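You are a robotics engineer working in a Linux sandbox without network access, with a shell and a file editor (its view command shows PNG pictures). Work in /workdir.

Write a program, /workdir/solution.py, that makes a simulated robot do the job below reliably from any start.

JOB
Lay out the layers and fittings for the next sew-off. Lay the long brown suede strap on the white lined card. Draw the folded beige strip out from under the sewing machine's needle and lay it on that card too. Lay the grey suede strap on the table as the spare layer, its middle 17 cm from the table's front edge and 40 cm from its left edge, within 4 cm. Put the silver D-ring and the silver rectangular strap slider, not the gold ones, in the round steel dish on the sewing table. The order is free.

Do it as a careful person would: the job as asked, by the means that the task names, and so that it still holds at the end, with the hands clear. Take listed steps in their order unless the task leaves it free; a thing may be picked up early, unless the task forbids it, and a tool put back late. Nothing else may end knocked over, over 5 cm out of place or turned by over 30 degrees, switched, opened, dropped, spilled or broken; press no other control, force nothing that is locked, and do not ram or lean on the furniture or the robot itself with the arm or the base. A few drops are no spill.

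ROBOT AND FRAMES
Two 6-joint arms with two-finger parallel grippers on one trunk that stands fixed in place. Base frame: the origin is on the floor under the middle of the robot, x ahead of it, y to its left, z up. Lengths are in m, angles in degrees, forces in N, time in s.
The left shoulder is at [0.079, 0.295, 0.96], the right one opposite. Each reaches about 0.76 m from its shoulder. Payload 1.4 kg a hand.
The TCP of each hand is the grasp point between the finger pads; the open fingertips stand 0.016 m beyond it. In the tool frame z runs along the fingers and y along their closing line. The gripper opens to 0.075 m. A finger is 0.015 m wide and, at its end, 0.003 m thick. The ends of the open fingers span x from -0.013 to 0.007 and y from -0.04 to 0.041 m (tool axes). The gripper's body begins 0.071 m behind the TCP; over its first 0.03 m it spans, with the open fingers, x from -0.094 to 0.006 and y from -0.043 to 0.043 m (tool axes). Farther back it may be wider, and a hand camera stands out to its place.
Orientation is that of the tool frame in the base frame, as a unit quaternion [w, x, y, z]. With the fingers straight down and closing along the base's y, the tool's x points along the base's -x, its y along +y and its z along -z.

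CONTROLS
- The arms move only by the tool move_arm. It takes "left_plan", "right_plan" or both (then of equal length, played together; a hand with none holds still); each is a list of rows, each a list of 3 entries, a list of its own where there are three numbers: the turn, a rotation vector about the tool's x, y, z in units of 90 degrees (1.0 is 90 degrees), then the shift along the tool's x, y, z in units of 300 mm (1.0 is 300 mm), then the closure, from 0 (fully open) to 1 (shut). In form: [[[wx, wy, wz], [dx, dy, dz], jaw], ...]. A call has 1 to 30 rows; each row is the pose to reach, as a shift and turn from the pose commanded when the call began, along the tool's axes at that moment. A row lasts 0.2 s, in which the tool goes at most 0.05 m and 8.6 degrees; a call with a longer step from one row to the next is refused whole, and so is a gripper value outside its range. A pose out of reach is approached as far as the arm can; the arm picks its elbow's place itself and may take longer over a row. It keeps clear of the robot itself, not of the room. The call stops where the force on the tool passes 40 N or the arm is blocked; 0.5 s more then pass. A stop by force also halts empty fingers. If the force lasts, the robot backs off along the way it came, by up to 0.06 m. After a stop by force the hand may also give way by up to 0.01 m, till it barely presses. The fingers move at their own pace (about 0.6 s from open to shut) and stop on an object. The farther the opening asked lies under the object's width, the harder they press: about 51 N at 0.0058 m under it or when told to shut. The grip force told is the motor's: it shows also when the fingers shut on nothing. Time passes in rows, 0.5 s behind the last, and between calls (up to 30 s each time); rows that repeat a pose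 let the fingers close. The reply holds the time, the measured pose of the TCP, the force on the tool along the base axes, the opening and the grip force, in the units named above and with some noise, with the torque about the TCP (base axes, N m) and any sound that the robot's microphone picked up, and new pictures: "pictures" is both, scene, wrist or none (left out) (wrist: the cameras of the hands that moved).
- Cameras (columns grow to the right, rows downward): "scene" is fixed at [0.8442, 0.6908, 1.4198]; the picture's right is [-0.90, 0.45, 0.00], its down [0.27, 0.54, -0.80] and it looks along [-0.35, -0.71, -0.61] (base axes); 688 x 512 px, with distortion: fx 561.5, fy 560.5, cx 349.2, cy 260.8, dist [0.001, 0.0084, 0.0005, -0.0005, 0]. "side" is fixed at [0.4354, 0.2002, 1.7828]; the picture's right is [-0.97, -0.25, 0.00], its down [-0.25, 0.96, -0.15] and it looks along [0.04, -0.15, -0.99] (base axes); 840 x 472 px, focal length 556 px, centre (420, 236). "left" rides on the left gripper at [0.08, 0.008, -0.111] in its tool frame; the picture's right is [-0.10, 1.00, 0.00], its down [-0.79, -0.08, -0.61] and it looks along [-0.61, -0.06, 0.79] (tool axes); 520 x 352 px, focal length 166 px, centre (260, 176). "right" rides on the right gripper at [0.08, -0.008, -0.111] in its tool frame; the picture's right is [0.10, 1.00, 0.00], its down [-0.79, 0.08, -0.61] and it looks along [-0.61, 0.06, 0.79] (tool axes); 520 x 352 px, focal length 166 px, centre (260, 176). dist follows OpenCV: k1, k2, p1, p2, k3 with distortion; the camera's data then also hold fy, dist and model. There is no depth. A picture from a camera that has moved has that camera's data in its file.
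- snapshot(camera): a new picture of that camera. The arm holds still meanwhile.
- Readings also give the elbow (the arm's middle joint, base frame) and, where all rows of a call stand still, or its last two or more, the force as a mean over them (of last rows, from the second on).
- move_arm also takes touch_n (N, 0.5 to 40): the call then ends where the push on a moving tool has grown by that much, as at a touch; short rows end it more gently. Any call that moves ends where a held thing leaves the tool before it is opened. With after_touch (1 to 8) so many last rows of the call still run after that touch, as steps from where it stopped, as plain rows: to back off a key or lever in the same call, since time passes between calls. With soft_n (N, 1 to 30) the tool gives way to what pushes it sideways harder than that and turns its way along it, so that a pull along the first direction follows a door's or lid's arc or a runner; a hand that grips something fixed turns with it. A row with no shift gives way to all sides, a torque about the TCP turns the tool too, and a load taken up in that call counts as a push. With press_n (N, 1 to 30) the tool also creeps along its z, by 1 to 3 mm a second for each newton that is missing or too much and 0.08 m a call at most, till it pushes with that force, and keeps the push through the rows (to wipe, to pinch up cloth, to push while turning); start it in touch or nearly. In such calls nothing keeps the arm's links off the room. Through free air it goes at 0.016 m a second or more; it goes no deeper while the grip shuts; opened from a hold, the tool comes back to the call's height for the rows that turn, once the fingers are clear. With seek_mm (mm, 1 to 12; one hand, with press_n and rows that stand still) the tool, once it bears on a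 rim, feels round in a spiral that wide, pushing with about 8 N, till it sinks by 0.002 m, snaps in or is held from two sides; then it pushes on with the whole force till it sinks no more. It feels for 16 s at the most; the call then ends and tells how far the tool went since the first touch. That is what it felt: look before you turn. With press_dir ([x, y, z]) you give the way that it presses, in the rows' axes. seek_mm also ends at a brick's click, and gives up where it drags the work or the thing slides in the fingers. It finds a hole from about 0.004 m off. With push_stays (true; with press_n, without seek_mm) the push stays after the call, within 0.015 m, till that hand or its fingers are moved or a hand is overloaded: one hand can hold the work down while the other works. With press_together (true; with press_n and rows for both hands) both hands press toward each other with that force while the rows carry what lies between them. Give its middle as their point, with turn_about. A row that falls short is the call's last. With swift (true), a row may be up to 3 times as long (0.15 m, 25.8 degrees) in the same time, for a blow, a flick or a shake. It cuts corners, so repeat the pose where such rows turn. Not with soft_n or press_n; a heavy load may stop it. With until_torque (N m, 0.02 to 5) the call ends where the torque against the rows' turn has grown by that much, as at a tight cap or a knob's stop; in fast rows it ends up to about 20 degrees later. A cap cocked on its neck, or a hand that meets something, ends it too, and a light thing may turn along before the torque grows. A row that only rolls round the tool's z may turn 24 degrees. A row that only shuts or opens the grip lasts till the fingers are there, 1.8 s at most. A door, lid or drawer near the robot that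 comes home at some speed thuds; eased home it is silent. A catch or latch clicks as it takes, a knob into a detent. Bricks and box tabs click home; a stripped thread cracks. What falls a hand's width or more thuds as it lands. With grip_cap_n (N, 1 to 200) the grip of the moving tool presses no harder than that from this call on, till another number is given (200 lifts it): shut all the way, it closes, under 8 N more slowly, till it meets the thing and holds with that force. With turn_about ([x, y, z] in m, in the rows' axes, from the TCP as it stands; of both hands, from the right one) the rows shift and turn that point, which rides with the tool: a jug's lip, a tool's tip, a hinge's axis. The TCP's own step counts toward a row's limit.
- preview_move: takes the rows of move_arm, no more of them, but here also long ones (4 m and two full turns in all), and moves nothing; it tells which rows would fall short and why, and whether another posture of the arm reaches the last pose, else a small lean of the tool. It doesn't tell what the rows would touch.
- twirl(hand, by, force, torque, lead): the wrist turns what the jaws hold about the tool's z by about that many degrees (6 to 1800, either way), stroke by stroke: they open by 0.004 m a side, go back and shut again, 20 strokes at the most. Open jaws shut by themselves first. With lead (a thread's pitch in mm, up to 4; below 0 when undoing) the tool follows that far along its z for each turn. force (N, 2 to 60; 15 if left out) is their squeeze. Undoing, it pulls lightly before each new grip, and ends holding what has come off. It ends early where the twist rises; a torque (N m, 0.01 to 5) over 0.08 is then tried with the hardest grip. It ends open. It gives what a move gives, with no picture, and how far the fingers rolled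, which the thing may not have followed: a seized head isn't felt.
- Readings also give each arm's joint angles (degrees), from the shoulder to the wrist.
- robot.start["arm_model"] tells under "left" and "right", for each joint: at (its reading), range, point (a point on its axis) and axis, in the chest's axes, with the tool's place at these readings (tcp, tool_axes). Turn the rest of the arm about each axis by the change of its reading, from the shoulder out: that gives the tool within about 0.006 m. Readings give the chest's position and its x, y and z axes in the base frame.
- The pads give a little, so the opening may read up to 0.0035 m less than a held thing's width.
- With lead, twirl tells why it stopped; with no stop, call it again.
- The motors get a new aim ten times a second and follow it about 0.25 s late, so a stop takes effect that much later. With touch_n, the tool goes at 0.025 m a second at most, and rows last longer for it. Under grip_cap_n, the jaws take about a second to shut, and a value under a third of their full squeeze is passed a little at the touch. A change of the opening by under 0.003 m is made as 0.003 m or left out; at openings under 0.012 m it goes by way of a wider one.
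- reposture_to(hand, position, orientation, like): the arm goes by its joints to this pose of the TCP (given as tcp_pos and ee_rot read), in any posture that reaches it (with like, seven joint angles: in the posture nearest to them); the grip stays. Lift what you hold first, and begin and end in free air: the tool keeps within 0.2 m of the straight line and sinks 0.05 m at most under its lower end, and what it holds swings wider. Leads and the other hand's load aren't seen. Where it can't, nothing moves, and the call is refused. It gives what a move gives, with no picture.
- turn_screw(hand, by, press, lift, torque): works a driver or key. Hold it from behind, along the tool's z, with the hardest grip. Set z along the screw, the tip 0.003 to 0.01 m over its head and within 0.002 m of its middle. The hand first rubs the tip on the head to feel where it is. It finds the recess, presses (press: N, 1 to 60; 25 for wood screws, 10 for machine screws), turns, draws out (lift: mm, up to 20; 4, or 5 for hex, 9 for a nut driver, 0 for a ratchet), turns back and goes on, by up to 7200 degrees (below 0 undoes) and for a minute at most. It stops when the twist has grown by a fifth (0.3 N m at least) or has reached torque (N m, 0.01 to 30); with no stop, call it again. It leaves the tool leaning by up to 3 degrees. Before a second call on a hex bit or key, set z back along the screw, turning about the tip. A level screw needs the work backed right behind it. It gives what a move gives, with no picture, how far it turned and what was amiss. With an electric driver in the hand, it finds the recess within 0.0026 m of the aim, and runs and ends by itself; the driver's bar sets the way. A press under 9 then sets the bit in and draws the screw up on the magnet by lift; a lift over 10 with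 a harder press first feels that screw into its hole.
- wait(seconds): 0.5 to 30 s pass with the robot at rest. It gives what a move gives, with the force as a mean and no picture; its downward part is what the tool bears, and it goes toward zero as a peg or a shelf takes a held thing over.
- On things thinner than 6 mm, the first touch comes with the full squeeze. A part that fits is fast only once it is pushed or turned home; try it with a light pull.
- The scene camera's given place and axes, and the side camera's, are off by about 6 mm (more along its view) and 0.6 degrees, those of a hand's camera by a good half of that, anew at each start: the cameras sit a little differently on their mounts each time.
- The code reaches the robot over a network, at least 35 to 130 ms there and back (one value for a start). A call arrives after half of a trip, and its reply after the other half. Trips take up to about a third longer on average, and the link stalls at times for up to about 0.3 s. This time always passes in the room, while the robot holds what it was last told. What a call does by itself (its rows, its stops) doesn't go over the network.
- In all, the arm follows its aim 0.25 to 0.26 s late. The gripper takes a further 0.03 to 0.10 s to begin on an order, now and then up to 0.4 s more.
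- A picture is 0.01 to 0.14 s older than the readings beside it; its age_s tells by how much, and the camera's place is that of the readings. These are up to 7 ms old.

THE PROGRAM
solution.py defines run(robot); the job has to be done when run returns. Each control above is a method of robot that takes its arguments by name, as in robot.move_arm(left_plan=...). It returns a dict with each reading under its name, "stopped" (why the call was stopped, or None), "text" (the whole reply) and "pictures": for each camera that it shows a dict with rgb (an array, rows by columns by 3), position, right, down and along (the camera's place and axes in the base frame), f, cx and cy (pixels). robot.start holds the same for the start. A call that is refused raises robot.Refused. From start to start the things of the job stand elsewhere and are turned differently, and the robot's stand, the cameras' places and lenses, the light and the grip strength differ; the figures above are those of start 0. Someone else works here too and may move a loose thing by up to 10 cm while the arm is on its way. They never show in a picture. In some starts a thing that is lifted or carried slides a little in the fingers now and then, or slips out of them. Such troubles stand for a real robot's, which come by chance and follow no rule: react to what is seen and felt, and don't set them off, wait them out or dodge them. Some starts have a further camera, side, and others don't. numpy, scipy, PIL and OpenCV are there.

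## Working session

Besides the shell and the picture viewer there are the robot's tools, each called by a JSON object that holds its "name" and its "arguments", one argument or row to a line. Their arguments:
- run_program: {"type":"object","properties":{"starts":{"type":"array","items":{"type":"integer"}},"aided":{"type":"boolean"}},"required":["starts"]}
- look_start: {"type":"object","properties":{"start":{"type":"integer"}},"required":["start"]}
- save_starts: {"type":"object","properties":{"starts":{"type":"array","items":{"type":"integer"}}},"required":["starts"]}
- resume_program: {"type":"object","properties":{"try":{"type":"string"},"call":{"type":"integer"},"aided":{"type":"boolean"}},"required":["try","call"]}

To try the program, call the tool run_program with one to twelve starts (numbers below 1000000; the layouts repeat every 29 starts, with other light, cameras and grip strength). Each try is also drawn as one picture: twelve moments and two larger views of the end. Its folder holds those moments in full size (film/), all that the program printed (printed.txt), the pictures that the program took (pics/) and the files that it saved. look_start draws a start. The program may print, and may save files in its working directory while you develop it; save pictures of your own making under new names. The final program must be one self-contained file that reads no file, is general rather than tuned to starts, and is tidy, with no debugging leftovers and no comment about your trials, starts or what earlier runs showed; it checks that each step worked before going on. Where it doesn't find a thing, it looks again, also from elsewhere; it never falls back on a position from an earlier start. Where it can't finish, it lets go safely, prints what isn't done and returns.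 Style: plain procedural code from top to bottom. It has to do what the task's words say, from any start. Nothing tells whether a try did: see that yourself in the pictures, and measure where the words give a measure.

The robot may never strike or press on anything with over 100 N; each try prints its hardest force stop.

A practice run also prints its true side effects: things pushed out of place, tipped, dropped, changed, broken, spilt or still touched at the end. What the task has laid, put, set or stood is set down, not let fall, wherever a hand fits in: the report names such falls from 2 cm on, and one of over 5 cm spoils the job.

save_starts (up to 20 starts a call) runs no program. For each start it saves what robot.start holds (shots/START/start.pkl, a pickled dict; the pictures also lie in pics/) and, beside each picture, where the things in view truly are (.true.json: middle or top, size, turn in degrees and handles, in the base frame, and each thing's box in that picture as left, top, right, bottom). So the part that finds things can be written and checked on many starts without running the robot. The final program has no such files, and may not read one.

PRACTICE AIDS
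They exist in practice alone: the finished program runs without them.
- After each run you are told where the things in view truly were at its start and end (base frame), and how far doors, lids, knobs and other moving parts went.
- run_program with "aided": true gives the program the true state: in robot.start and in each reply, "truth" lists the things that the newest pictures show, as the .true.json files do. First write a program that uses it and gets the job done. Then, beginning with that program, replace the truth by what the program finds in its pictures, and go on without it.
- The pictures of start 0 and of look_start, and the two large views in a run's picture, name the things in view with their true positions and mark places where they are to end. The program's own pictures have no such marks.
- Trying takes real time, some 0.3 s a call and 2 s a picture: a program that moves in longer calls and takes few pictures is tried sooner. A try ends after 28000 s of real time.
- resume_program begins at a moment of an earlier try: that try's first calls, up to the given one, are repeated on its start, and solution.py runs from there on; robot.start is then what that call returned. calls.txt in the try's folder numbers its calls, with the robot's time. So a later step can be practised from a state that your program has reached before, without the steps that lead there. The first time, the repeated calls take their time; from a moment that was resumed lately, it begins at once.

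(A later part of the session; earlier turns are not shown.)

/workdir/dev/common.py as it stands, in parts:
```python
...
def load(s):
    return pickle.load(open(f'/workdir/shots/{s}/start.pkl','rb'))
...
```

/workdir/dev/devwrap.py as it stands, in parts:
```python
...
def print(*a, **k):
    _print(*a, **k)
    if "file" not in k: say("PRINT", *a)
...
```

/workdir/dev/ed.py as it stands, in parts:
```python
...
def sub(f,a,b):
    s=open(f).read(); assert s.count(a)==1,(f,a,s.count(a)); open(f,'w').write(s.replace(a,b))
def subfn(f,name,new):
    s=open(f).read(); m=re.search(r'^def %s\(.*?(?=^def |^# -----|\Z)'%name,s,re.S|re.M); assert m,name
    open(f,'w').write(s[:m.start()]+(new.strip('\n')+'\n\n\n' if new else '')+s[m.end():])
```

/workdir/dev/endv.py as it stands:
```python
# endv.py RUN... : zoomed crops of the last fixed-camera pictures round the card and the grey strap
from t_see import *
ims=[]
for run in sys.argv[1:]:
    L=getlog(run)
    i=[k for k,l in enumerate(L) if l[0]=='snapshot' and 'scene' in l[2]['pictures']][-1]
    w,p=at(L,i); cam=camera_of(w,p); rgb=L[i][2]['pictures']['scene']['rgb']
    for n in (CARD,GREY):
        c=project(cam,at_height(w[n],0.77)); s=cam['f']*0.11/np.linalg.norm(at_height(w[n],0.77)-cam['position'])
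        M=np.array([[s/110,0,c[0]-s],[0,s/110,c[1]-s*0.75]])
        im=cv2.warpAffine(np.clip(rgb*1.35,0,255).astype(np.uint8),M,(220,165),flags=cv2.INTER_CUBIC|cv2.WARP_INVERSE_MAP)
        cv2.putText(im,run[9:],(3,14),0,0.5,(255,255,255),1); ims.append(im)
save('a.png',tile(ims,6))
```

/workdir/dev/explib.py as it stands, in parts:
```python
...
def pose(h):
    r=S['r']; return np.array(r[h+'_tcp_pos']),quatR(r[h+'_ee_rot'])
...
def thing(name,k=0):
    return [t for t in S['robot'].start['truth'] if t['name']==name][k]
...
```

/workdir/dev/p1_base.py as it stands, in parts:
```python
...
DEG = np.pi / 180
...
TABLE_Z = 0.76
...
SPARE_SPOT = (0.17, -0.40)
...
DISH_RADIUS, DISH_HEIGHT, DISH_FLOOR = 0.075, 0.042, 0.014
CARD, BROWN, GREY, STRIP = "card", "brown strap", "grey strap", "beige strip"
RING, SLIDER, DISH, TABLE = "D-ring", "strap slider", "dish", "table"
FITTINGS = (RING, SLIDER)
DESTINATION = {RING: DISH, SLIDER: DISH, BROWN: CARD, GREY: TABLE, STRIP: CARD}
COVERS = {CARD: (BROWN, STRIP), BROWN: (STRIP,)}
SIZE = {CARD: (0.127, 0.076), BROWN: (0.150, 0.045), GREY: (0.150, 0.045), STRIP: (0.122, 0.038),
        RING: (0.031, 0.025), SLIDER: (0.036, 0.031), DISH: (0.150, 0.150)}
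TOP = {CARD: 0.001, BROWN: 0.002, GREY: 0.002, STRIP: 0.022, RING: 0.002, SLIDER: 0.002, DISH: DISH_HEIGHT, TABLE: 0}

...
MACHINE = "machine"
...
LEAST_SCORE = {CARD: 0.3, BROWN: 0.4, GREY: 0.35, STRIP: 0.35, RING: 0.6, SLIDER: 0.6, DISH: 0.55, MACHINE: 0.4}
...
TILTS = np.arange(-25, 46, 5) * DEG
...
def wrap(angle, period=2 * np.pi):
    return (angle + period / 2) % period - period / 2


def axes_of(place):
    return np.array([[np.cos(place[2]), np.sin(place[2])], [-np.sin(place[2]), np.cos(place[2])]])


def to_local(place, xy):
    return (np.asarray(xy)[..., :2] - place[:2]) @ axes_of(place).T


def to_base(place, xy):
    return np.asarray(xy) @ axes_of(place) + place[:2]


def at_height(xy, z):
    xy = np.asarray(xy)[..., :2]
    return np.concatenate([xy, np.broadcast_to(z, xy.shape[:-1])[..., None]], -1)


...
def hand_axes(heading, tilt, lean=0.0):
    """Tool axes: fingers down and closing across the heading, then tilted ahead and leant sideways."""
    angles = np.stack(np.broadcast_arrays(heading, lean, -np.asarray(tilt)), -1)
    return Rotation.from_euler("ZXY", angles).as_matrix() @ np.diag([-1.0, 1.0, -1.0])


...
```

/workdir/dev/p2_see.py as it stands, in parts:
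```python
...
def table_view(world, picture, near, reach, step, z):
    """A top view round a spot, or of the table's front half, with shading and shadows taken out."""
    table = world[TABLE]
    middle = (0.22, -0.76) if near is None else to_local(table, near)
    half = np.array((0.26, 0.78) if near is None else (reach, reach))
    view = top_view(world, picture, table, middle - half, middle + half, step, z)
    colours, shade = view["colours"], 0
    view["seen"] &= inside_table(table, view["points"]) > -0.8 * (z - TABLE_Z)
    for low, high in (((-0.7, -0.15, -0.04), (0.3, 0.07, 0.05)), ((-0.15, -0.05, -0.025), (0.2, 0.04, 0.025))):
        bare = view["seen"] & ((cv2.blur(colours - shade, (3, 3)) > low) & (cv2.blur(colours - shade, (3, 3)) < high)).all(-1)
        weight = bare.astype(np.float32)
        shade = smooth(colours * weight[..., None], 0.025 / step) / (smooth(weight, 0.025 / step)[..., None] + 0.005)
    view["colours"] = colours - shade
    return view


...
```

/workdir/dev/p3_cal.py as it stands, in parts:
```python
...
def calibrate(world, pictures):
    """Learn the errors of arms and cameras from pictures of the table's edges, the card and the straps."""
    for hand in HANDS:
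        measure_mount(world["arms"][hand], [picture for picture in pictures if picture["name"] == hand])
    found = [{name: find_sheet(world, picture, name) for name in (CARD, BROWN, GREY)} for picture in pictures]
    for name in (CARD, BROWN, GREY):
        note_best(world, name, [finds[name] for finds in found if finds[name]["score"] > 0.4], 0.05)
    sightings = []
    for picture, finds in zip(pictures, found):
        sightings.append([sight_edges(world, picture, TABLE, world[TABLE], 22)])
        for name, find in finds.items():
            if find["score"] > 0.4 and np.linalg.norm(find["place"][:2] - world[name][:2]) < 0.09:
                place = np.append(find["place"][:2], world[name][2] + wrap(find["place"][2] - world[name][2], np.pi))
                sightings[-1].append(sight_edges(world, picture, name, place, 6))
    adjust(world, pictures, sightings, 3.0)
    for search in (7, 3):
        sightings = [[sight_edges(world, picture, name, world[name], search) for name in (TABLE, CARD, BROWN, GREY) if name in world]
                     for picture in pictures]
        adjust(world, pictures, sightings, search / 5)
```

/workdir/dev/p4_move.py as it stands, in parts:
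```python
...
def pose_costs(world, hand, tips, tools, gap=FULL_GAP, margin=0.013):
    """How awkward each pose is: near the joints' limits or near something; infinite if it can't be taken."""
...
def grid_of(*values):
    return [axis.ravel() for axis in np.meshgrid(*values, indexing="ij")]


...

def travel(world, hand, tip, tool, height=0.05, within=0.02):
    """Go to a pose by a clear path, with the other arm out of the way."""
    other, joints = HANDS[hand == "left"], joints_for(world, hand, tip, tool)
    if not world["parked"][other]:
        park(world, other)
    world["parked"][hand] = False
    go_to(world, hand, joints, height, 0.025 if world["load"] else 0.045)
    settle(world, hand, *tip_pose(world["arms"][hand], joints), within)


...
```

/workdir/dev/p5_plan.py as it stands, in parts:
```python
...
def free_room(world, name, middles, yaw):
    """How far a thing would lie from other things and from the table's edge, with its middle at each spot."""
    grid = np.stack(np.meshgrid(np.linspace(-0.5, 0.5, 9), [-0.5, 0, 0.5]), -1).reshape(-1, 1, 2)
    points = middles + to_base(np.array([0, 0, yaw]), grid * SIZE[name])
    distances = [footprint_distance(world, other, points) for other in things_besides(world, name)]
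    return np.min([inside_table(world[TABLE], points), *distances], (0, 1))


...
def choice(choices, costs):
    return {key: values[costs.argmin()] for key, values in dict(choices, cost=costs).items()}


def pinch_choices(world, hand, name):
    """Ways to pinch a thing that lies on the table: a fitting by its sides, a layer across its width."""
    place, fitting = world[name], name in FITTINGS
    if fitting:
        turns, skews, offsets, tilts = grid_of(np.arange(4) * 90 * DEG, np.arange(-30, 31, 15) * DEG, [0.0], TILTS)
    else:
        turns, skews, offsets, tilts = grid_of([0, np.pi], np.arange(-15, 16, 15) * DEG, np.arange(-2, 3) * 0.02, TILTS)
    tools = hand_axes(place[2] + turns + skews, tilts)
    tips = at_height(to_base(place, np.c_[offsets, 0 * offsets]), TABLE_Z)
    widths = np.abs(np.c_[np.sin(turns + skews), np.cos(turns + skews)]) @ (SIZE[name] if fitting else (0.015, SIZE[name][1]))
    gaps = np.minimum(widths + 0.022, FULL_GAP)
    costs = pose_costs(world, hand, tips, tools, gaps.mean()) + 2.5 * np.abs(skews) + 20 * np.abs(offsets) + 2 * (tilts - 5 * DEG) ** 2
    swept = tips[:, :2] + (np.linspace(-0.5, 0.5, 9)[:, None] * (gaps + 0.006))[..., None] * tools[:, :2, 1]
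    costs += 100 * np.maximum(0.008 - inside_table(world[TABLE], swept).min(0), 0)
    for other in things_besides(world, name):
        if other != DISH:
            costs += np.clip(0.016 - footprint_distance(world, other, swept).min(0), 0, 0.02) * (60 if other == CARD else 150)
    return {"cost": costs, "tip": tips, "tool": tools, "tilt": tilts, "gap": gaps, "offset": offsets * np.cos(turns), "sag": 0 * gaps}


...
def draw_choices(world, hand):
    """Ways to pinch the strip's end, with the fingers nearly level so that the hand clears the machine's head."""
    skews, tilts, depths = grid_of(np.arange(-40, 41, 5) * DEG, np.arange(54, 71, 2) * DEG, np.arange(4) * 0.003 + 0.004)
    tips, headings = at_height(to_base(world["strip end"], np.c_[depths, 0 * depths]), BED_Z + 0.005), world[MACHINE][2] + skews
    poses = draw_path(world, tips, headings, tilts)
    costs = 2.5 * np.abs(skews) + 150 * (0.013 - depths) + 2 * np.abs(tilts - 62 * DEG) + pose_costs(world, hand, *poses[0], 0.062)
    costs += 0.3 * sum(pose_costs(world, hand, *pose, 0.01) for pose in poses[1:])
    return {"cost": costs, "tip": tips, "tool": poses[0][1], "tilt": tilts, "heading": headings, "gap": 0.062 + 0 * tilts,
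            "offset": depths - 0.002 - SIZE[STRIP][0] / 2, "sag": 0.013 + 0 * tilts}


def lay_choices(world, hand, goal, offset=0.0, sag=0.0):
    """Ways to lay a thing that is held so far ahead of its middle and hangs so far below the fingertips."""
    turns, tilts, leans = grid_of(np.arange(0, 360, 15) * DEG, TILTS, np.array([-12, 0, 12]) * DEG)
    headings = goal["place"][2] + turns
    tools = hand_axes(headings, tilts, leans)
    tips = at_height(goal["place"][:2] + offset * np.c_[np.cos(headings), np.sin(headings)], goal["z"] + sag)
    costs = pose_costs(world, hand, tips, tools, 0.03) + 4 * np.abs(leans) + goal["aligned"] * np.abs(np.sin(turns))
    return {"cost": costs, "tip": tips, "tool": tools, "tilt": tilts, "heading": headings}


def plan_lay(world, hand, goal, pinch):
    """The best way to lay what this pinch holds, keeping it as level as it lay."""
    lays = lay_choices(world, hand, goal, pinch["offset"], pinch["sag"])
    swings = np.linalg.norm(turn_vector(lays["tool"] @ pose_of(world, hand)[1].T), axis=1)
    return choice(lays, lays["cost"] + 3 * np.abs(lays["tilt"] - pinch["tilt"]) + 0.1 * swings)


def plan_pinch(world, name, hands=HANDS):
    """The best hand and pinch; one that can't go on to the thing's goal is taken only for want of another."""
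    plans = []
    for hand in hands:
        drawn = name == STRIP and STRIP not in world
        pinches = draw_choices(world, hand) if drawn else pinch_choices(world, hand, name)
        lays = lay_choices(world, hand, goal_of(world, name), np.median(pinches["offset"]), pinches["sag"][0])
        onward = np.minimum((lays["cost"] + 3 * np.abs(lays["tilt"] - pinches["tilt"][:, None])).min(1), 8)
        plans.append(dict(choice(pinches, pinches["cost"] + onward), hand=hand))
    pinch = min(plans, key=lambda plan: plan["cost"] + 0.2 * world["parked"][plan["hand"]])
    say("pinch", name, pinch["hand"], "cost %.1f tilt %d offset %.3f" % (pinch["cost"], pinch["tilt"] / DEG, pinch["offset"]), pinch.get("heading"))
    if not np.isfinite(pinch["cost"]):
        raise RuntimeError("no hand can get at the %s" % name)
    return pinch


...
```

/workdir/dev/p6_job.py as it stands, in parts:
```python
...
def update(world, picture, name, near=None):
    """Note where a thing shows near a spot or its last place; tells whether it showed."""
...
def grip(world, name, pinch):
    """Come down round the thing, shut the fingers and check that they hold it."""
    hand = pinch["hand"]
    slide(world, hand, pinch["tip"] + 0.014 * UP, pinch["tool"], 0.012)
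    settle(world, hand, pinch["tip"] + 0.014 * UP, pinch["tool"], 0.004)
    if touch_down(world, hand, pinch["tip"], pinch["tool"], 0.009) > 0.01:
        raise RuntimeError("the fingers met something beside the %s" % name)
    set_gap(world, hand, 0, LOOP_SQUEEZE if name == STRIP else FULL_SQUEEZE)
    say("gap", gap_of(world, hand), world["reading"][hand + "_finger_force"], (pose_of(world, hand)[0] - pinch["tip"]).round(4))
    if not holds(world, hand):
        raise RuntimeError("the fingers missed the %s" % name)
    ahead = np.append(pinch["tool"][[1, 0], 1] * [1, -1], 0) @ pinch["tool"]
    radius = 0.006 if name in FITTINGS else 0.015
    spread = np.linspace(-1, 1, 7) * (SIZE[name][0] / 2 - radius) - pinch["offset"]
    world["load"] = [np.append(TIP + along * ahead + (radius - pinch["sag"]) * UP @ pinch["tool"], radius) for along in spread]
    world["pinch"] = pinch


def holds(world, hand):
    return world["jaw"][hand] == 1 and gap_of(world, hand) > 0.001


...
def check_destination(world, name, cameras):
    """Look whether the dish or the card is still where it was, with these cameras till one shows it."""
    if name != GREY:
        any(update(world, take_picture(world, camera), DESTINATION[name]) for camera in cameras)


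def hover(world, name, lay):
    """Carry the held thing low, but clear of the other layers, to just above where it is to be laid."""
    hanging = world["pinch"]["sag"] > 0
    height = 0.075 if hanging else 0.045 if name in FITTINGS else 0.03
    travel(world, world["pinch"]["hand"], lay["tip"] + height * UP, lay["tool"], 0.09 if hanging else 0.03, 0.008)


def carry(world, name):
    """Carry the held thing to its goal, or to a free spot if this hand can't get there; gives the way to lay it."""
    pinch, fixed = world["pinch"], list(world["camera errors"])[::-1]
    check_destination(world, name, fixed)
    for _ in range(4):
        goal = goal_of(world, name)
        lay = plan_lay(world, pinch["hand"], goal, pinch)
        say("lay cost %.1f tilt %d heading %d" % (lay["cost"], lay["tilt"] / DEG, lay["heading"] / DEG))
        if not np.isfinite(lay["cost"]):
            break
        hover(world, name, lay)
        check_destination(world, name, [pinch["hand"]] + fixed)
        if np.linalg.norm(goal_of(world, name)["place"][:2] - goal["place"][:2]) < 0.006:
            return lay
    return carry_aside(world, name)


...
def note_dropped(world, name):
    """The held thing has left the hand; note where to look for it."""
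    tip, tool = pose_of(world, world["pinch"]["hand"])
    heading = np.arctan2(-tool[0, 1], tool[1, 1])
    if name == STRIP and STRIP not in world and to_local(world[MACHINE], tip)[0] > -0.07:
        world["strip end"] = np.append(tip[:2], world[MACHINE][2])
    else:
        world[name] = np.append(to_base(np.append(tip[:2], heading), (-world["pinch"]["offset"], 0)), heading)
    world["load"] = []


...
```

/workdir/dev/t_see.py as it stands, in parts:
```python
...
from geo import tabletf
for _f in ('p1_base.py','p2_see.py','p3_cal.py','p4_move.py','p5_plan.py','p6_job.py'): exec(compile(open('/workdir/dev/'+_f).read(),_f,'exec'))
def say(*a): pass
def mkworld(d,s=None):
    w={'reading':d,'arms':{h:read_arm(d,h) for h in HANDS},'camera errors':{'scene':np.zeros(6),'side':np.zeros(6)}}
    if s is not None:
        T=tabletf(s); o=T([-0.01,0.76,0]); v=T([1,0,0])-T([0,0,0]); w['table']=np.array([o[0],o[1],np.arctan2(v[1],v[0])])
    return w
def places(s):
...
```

```bash
cd /workdir/dev
python3 - <<'EOF'
from ed import *
sub('p1_base.py','DESTINATION = {RING: DISH, SLIDER: DISH, BROWN: CARD, GREY: TABLE, STRIP: CARD}\nCOVERS = {CARD: (BROWN, STRIP), BROWN: (STRIP,)}',
 'DESTINATION = {RING: DISH, SLIDER: DISH, STRIP: CARD, BROWN: CARD, GREY: TABLE}\nCOVERS = {CARD: (BROWN, STRIP), BROWN: (STRIP,), STRIP: (BROWN,)}')
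sub('p1_base.py','STRIP: 0.022, RING','STRIP: 0.014, RING')
sub('p2_see.py','middle = (0.22, -0.76) if near is None','middle = (0.22, -0.64) if near is None')
sub('p2_see.py','half = np.array((0.26, 0.78) if near is None','half = np.array((0.26, 0.66) if near is None')
sub('p3_cal.py','[finds[name] for finds in found if finds[name]["score"] > 0.4], 0.05)','[finds[name] for finds in found if finds[name]["score"] > LEAST_SCORE[name]], 0.05)')
sub('p4_move.py','def travel(world, hand, tip, tool, height=0.05, within=0.02):','def travel(world, hand, tip, tool, height=0.06, within=0.02):')
subfn('p5_plan.py','goal_of','''
def goal_of(world, name, aside=0.0):
    """Where a thing is to lie: its place, the height there, and how much its direction matters.

    The strip and the brown strap lie side by side along the card, or further apart by the given distance.
    """
    table = world[TABLE]
    if name in FITTINGS:
        place = np.append(world[DISH][:2] + (0.022 if name == RING else -0.022) * axes_of(table)[1], 0)
        return {"place": place, "z": TABLE_Z + DISH_FLOOR, "aligned": 0}
    if name == GREY:
        shifts = np.transpose(grid_of(*[np.arange(-3, 4) * 0.006] * 2))
        middles = to_base(table, SPARE_SPOT + shifts)
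        merits = np.minimum(free_room(world, GREY, middles, table[2]), 0.012) - 0.5 * np.linalg.norm(shifts, axis=1)
        return {"place": np.append(middles[merits.argmax()], table[2]), "z": TABLE_Z, "aligned": 1}
    other = to_local(world[CARD], world.get(STRIP if name == BROWN else BROWN, table))[1]
    across = -np.copysign(np.clip(0.036 - abs(other), 0.016, 0.02) + aside, other)
    return {"place": np.append(to_base(world[CARD], (0, across)), world[CARD][2]), "z": TABLE_Z + TOP[CARD], "aligned": 4}
''')
sub('p5_plan.py','''    return {"cost": costs, "tip": tips, "tool": tools, "tilt": tilts, "gap": gaps, "offset": offsets * np.cos(turns), "sag": 0 * gaps}''',
'''    return {"cost": costs, "tip": tips, "tool": tools, "tilt": tilts, "gap": gaps,
            "offset": offsets * np.cos(turns), "skew": 0 * gaps, "sag": 0 * gaps}''')
sub('p5_plan.py','''"offset": depths - 0.002 - SIZE[STRIP][0] / 2, "sag": 0.013 + 0 * tilts}''','''"offset": depths - 0.002 - SIZE[STRIP][0] / 2, "skew": skews, "sag": 0.013 + 0 * tilts}''')
subfn('p5_plan.py','lay_choices','''
def lay_choices(world, hand, goal, pinch):
    """Ways to lay a held thing. The pinch tells how far ahead of its middle, how far askew and how far above it the fingertips are."""
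    turns, tilts, leans = grid_of(np.arange(0, 360, 10) * DEG, TILTS, np.array([-12, 0, 12]) * DEG)
    yaws = goal["place"][2] + turns
    tools = hand_axes(yaws + pinch["skew"], tilts, leans)
    tips = at_height(goal["place"][:2] + pinch["offset"] * np.c_[np.cos(yaws), np.sin(yaws)], goal["z"] + pinch["sag"])
    costs = pose_costs(world, hand, tips, tools, 0.03) + 4 * np.abs(leans) + goal["aligned"] * np.abs(np.sin(turns))
    return {"cost": costs, "tip": tips, "tool": tools, "tilt": tilts, "heading": yaws}
''')
sub('p5_plan.py','lays = lay_choices(world, hand, goal, pinch["offset"], pinch["sag"])','lays = lay_choices(world, hand, goal, pinch)')
sub('p5_plan.py','lays = lay_choices(world, hand, goal_of(world, name), np.median(pinches["offset"]), pinches["sag"][0])','lays = lay_choices(world, hand, goal_of(world, name), choice(pinches, pinches["cost"]))')
sub('p6_job.py','''    ahead = np.append(pinch["tool"][[1, 0], 1] * [1, -1], 0) @ pinch["tool"]
''','''    ahead = np.append(axes_of(held_place(pinch, pinch["tip"], pinch["tool"]))[0], 0) @ pinch["tool"]
''')
sub('p6_job.py','''def holds(world, hand):''','''def held_place(pinch, tip, tool):
    """The place of the held thing with the fingertips in this pose."""
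    yaw = np.arctan2(-tool[0, 1], tool[1, 1]) - pinch["skew"]
    return np.append(to_base(np.append(tip[:2], yaw), (-pinch["offset"], 0)), yaw)


def holds(world, hand):''')
sub('p6_job.py','''    heading = np.arctan2(-tool[0, 1], tool[1, 1])
''','')
sub('p6_job.py','''world[name] = np.append(to_base(np.append(tip[:2], heading), (-world["pinch"]["offset"], 0)), heading)''','''world[name] = held_place(world["pinch"], tip, tool)''')
sub('p6_job.py','''    check_destination(world, name, fixed)
    for _ in range(4):''','''    check_destination(world, name, fixed)
    if name == BROWN:  # it comes in from the side, past the strip's curled end
        lay = plan_lay(world, pinch["hand"], goal_of(world, name, 0.03), pinch)
        if np.isfinite(lay["cost"]):
            hover(world, name, lay)
    for _ in range(4):''')
sub('p6_job.py','"""Carry the held thing low, but clear of the other layers, to just above where it is to be laid."""','"""Carry the held thing, low, to just above where it is to be laid."""')
EOF
cat > t_plan.py <<'EOF'
from t_see import *
def full(s):
    d=load(s); w=mkworld(d,s); w.update(places(s)); w['load']=[]; w['parked']={'left':True,'right':True}
    w['strip end']=w[MACHINE]=np.r_[to_base(w[TABLE],[0.359,-0.66]),w[TABLE][2]]
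    return w
if __name__=='__main__':
  for s in range(29):
    w=full(s); t0=time.time(); p=plan_pinch(w,STRIP); g=goal_of(w,STRIP); l=plan_lay(w,p['hand'],g,p)
    o='%2d %s %.1f d%d t%d s%d | lay %.1f t%d turn %d'%(s,p['hand'][0],p['cost'],round(1000*to_local(w['strip end'],p['tip'])[0]),round(p['tilt']/DEG),round((p['heading']-w[TABLE][2])/DEG),l['cost'],round(l['tilt']/DEG),round(wrap(l['heading']-w[CARD][2],np.pi)/DEG))
    w[STRIP]=held_place(p,l['tip'],l['tool']); sh=l['heading']
    p=plan_pinch(w,BROWN); l=plan_lay(w,p['hand'],goal_of(w,BROWN),p); l2=plan_lay(w,p['hand'],goal_of(w,BROWN,0.03),p)
    print(o,'| brown %s t%d lay %.1f t%d turn %d rel %d; aside %.1f t%d dh %d'%(p['hand'][0],round(p['tilt']/DEG),l['cost'],round(l['tilt']/DEG),round(wrap(l['heading']-w[CARD][2],np.pi)/DEG),round(wrap(l['heading']-sh)/DEG),l2['cost'],round(l2['tilt']/DEG),round(wrap(l2['heading']-l['heading'])/DEG)), to_local(w[CARD],w[BROWN]).round(2))
EOF
./build.sh; python3 t_plan.py
```

```text
 0 r 1.1 d13 t62 s-5 | lay 1.0 t45 turn 0 | brown l t15 lay 0.0 t15 turn 0 rel 0; aside 0.0 t15 dh 0 [-0.05  0.12]
 1 l 1.6 d13 t64 s-10 | lay 1.1 t45 turn 0 | brown l t5 lay 0.1 t5 turn 0 rel 0; aside 0.1 t5 dh 0 [-0.09  0.12]
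 2 r 1.6 d13 t66 s0 | lay 1.2 t45 turn 0 | brown l t35 lay 0.1 t35 turn 0 rel 0; aside 0.1 t35 dh 0 [ 0.02 -0.19]
 3 l 1.1 d13 t62 s-5 | lay 1.0 t45 turn 0 | brown l t5 lay 0.1 t5 turn 0 rel 0; aside 0.1 t5 dh 0 [-0.16  0.15]
 4 l 3.4 d13 t68 s-20 | lay 1.4 t45 turn 0 | brown l t40 lay 0.1 t40 turn 0 rel 0; aside 1.2 t40 dh 10 [ 0.21 -0.02]
 5 r 1.1 d13 t62 s-5 | lay 1.0 t45 turn 0 | brown l t5 lay 0.0 t5 turn 0 rel 0; aside 0.0 t5 dh 0 [-0.    0.18]
 6 l 1.6 d13 t64 s-10 | lay 1.1 t45 turn 0 | brown l t10 lay 0.1 t10 turn 0 rel 0; aside 0.1 t10 dh 0 [ 0.06 -0.08]
 7 l 2.0 d13 t62 s-5 | lay 2.2 t25 turn 0 | brown l t-10 lay 0.2 t-10 turn 0 rel 0; aside 0.7 t-20 dh 0 [-0.18 -0.04]
 8 r 1.8 d13 t62 s-5 | lay 1.4 t40 turn 0 | brown l t5 lay 0.1 t5 turn 0 rel -180; aside 0.1 t5 dh 0 [ 0.03 -0.14]
 9 l 1.1 d13 t62 s-5 | lay 1.0 t45 turn 0 | brown l t5 lay 0.0 t5 turn 0 rel 0; aside 0.0 t5 dh 0 [0.01 0.23]
10 r 1.1 d13 t62 s-5 | lay 1.0 t45 turn 0 | brown l t5 lay 0.0 t5 turn 0 rel 0; aside 0.0 t5 dh 0 [-0.07 -0.09]
11 r 1.1 d13 t62 s-5 | lay 1.0 t45 turn 0 | brown l t5 lay 0.0 t5 turn 0 rel 0; aside 0.0 t5 dh 0 [-0.18 -0.16]
12 l 1.1 d13 t62 s-5 | lay 1.0 t45 turn 0 | brown l t15 lay 0.2 t15 turn 0 rel 0; aside 0.1 t15 dh 0 [0.2 0. ]
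13 l 3.4 d13 t68 s-20 | lay 1.3 t45 turn 0 | brown l t20 lay 0.0 t20 turn 0 rel 0; aside 0.0 t20 dh 0 [-0.05  0.19]
14 r 1.5 d13 t66 s0 | lay 1.2 t45 turn 0 | brown l t15 lay 0.0 t15 turn 0 rel 0; aside 0.0 t15 dh 0 [0.03 0.16]
15 r 1.1 d13 t62 s-5 | lay 1.0 t45 turn 0 | brown l t5 lay 0.1 t5 turn 0 rel 0; aside 0.1 t5 dh 0 [0.16 0.09]
16 r 1.1 d13 t62 s-5 | lay 1.0 t45 turn 0 | brown l t10 lay 0.0 t10 turn 0 rel 0; aside 0.0 t10 dh 0 [-0.04 -0.08]
17 r 2.9 d13 t66 s0 | lay 2.6 t45 turn 20 | brown l t30 lay 0.1 t30 turn 0 rel -20; aside 0.1 t30 dh 0 [-0.14  0.1 ]
18 l 1.1 d13 t62 s-5 | lay 1.0 t45 turn 0 | brown l t5 lay 0.0 t5 turn 0 rel 0; aside 0.0 t5 dh 0 [0.14 0.13]
19 l 1.1 d13 t62 s-5 | lay 1.0 t45 turn 0 | brown l t15 lay 0.0 t15 turn 0 rel 0; aside 0.0 t15 dh 0 [-0.01  0.36]
20 l 1.1 d13 t62 s-5 | lay 1.0 t45 turn 0 | brown l t5 lay 0.1 t5 turn 0 rel 0; aside 0.1 t5 dh 0 [0.11 0.11]
21 r 1.5 d13 t66 s0 | lay 1.2 t45 turn 0 | brown l t15 lay 0.0 t15 turn 0 rel 0; aside 0.0 t15 dh 0 [-0.03  0.26]
22 r 1.1 d13 t62 s-5 | lay 1.0 t45 turn 0 | brown l t5 lay 0.1 t5 turn 0 rel 0; aside 0.1 t5 dh 0 [0.12 0.07]
23 l 1.1 d13 t62 s-5 | lay 1.0 t45 turn 0 | brown l t5 lay 0.0 t5 turn 0 rel 0; aside 0.0 t5 dh 0 [-0.    0.14]
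24 r 1.6 d13 t66 s0 | lay 1.2 t45 turn 0 | brown l t5 lay 0.0 t5 turn 0 rel 0; aside 0.0 t5 dh 0 [ 0.01 -0.13]
25 l 1.1 d13 t62 s-5 | lay 1.0 t45 turn 0 | brown l t20 lay 0.1 t20 turn 0 rel 0; aside 0.1 t20 dh 0 [-0.13  0.14]
26 l 1.6 d13 t64 s-10 | lay 1.2 t45 turn 0 | brown l t20 lay 0.1 t20 turn 0 rel 0; aside 0.1 t20 dh 0 [0.17 0.01]
27 r 1.1 d13 t62 s-5 | lay 1.0 t45 turn 0 | brown l t20 lay 0.1 t20 turn 0 rel 0; aside 0.1 t20 dh 0 [ 0.14 -0.22]
28 r 1.4 d13 t62 s-5 | lay 1.6 t35 turn 0 | brown l t10 lay 0.1 t10 turn 0 rel -180; aside 0.4 t15 dh 0 [ 0.18 -0.11]
```

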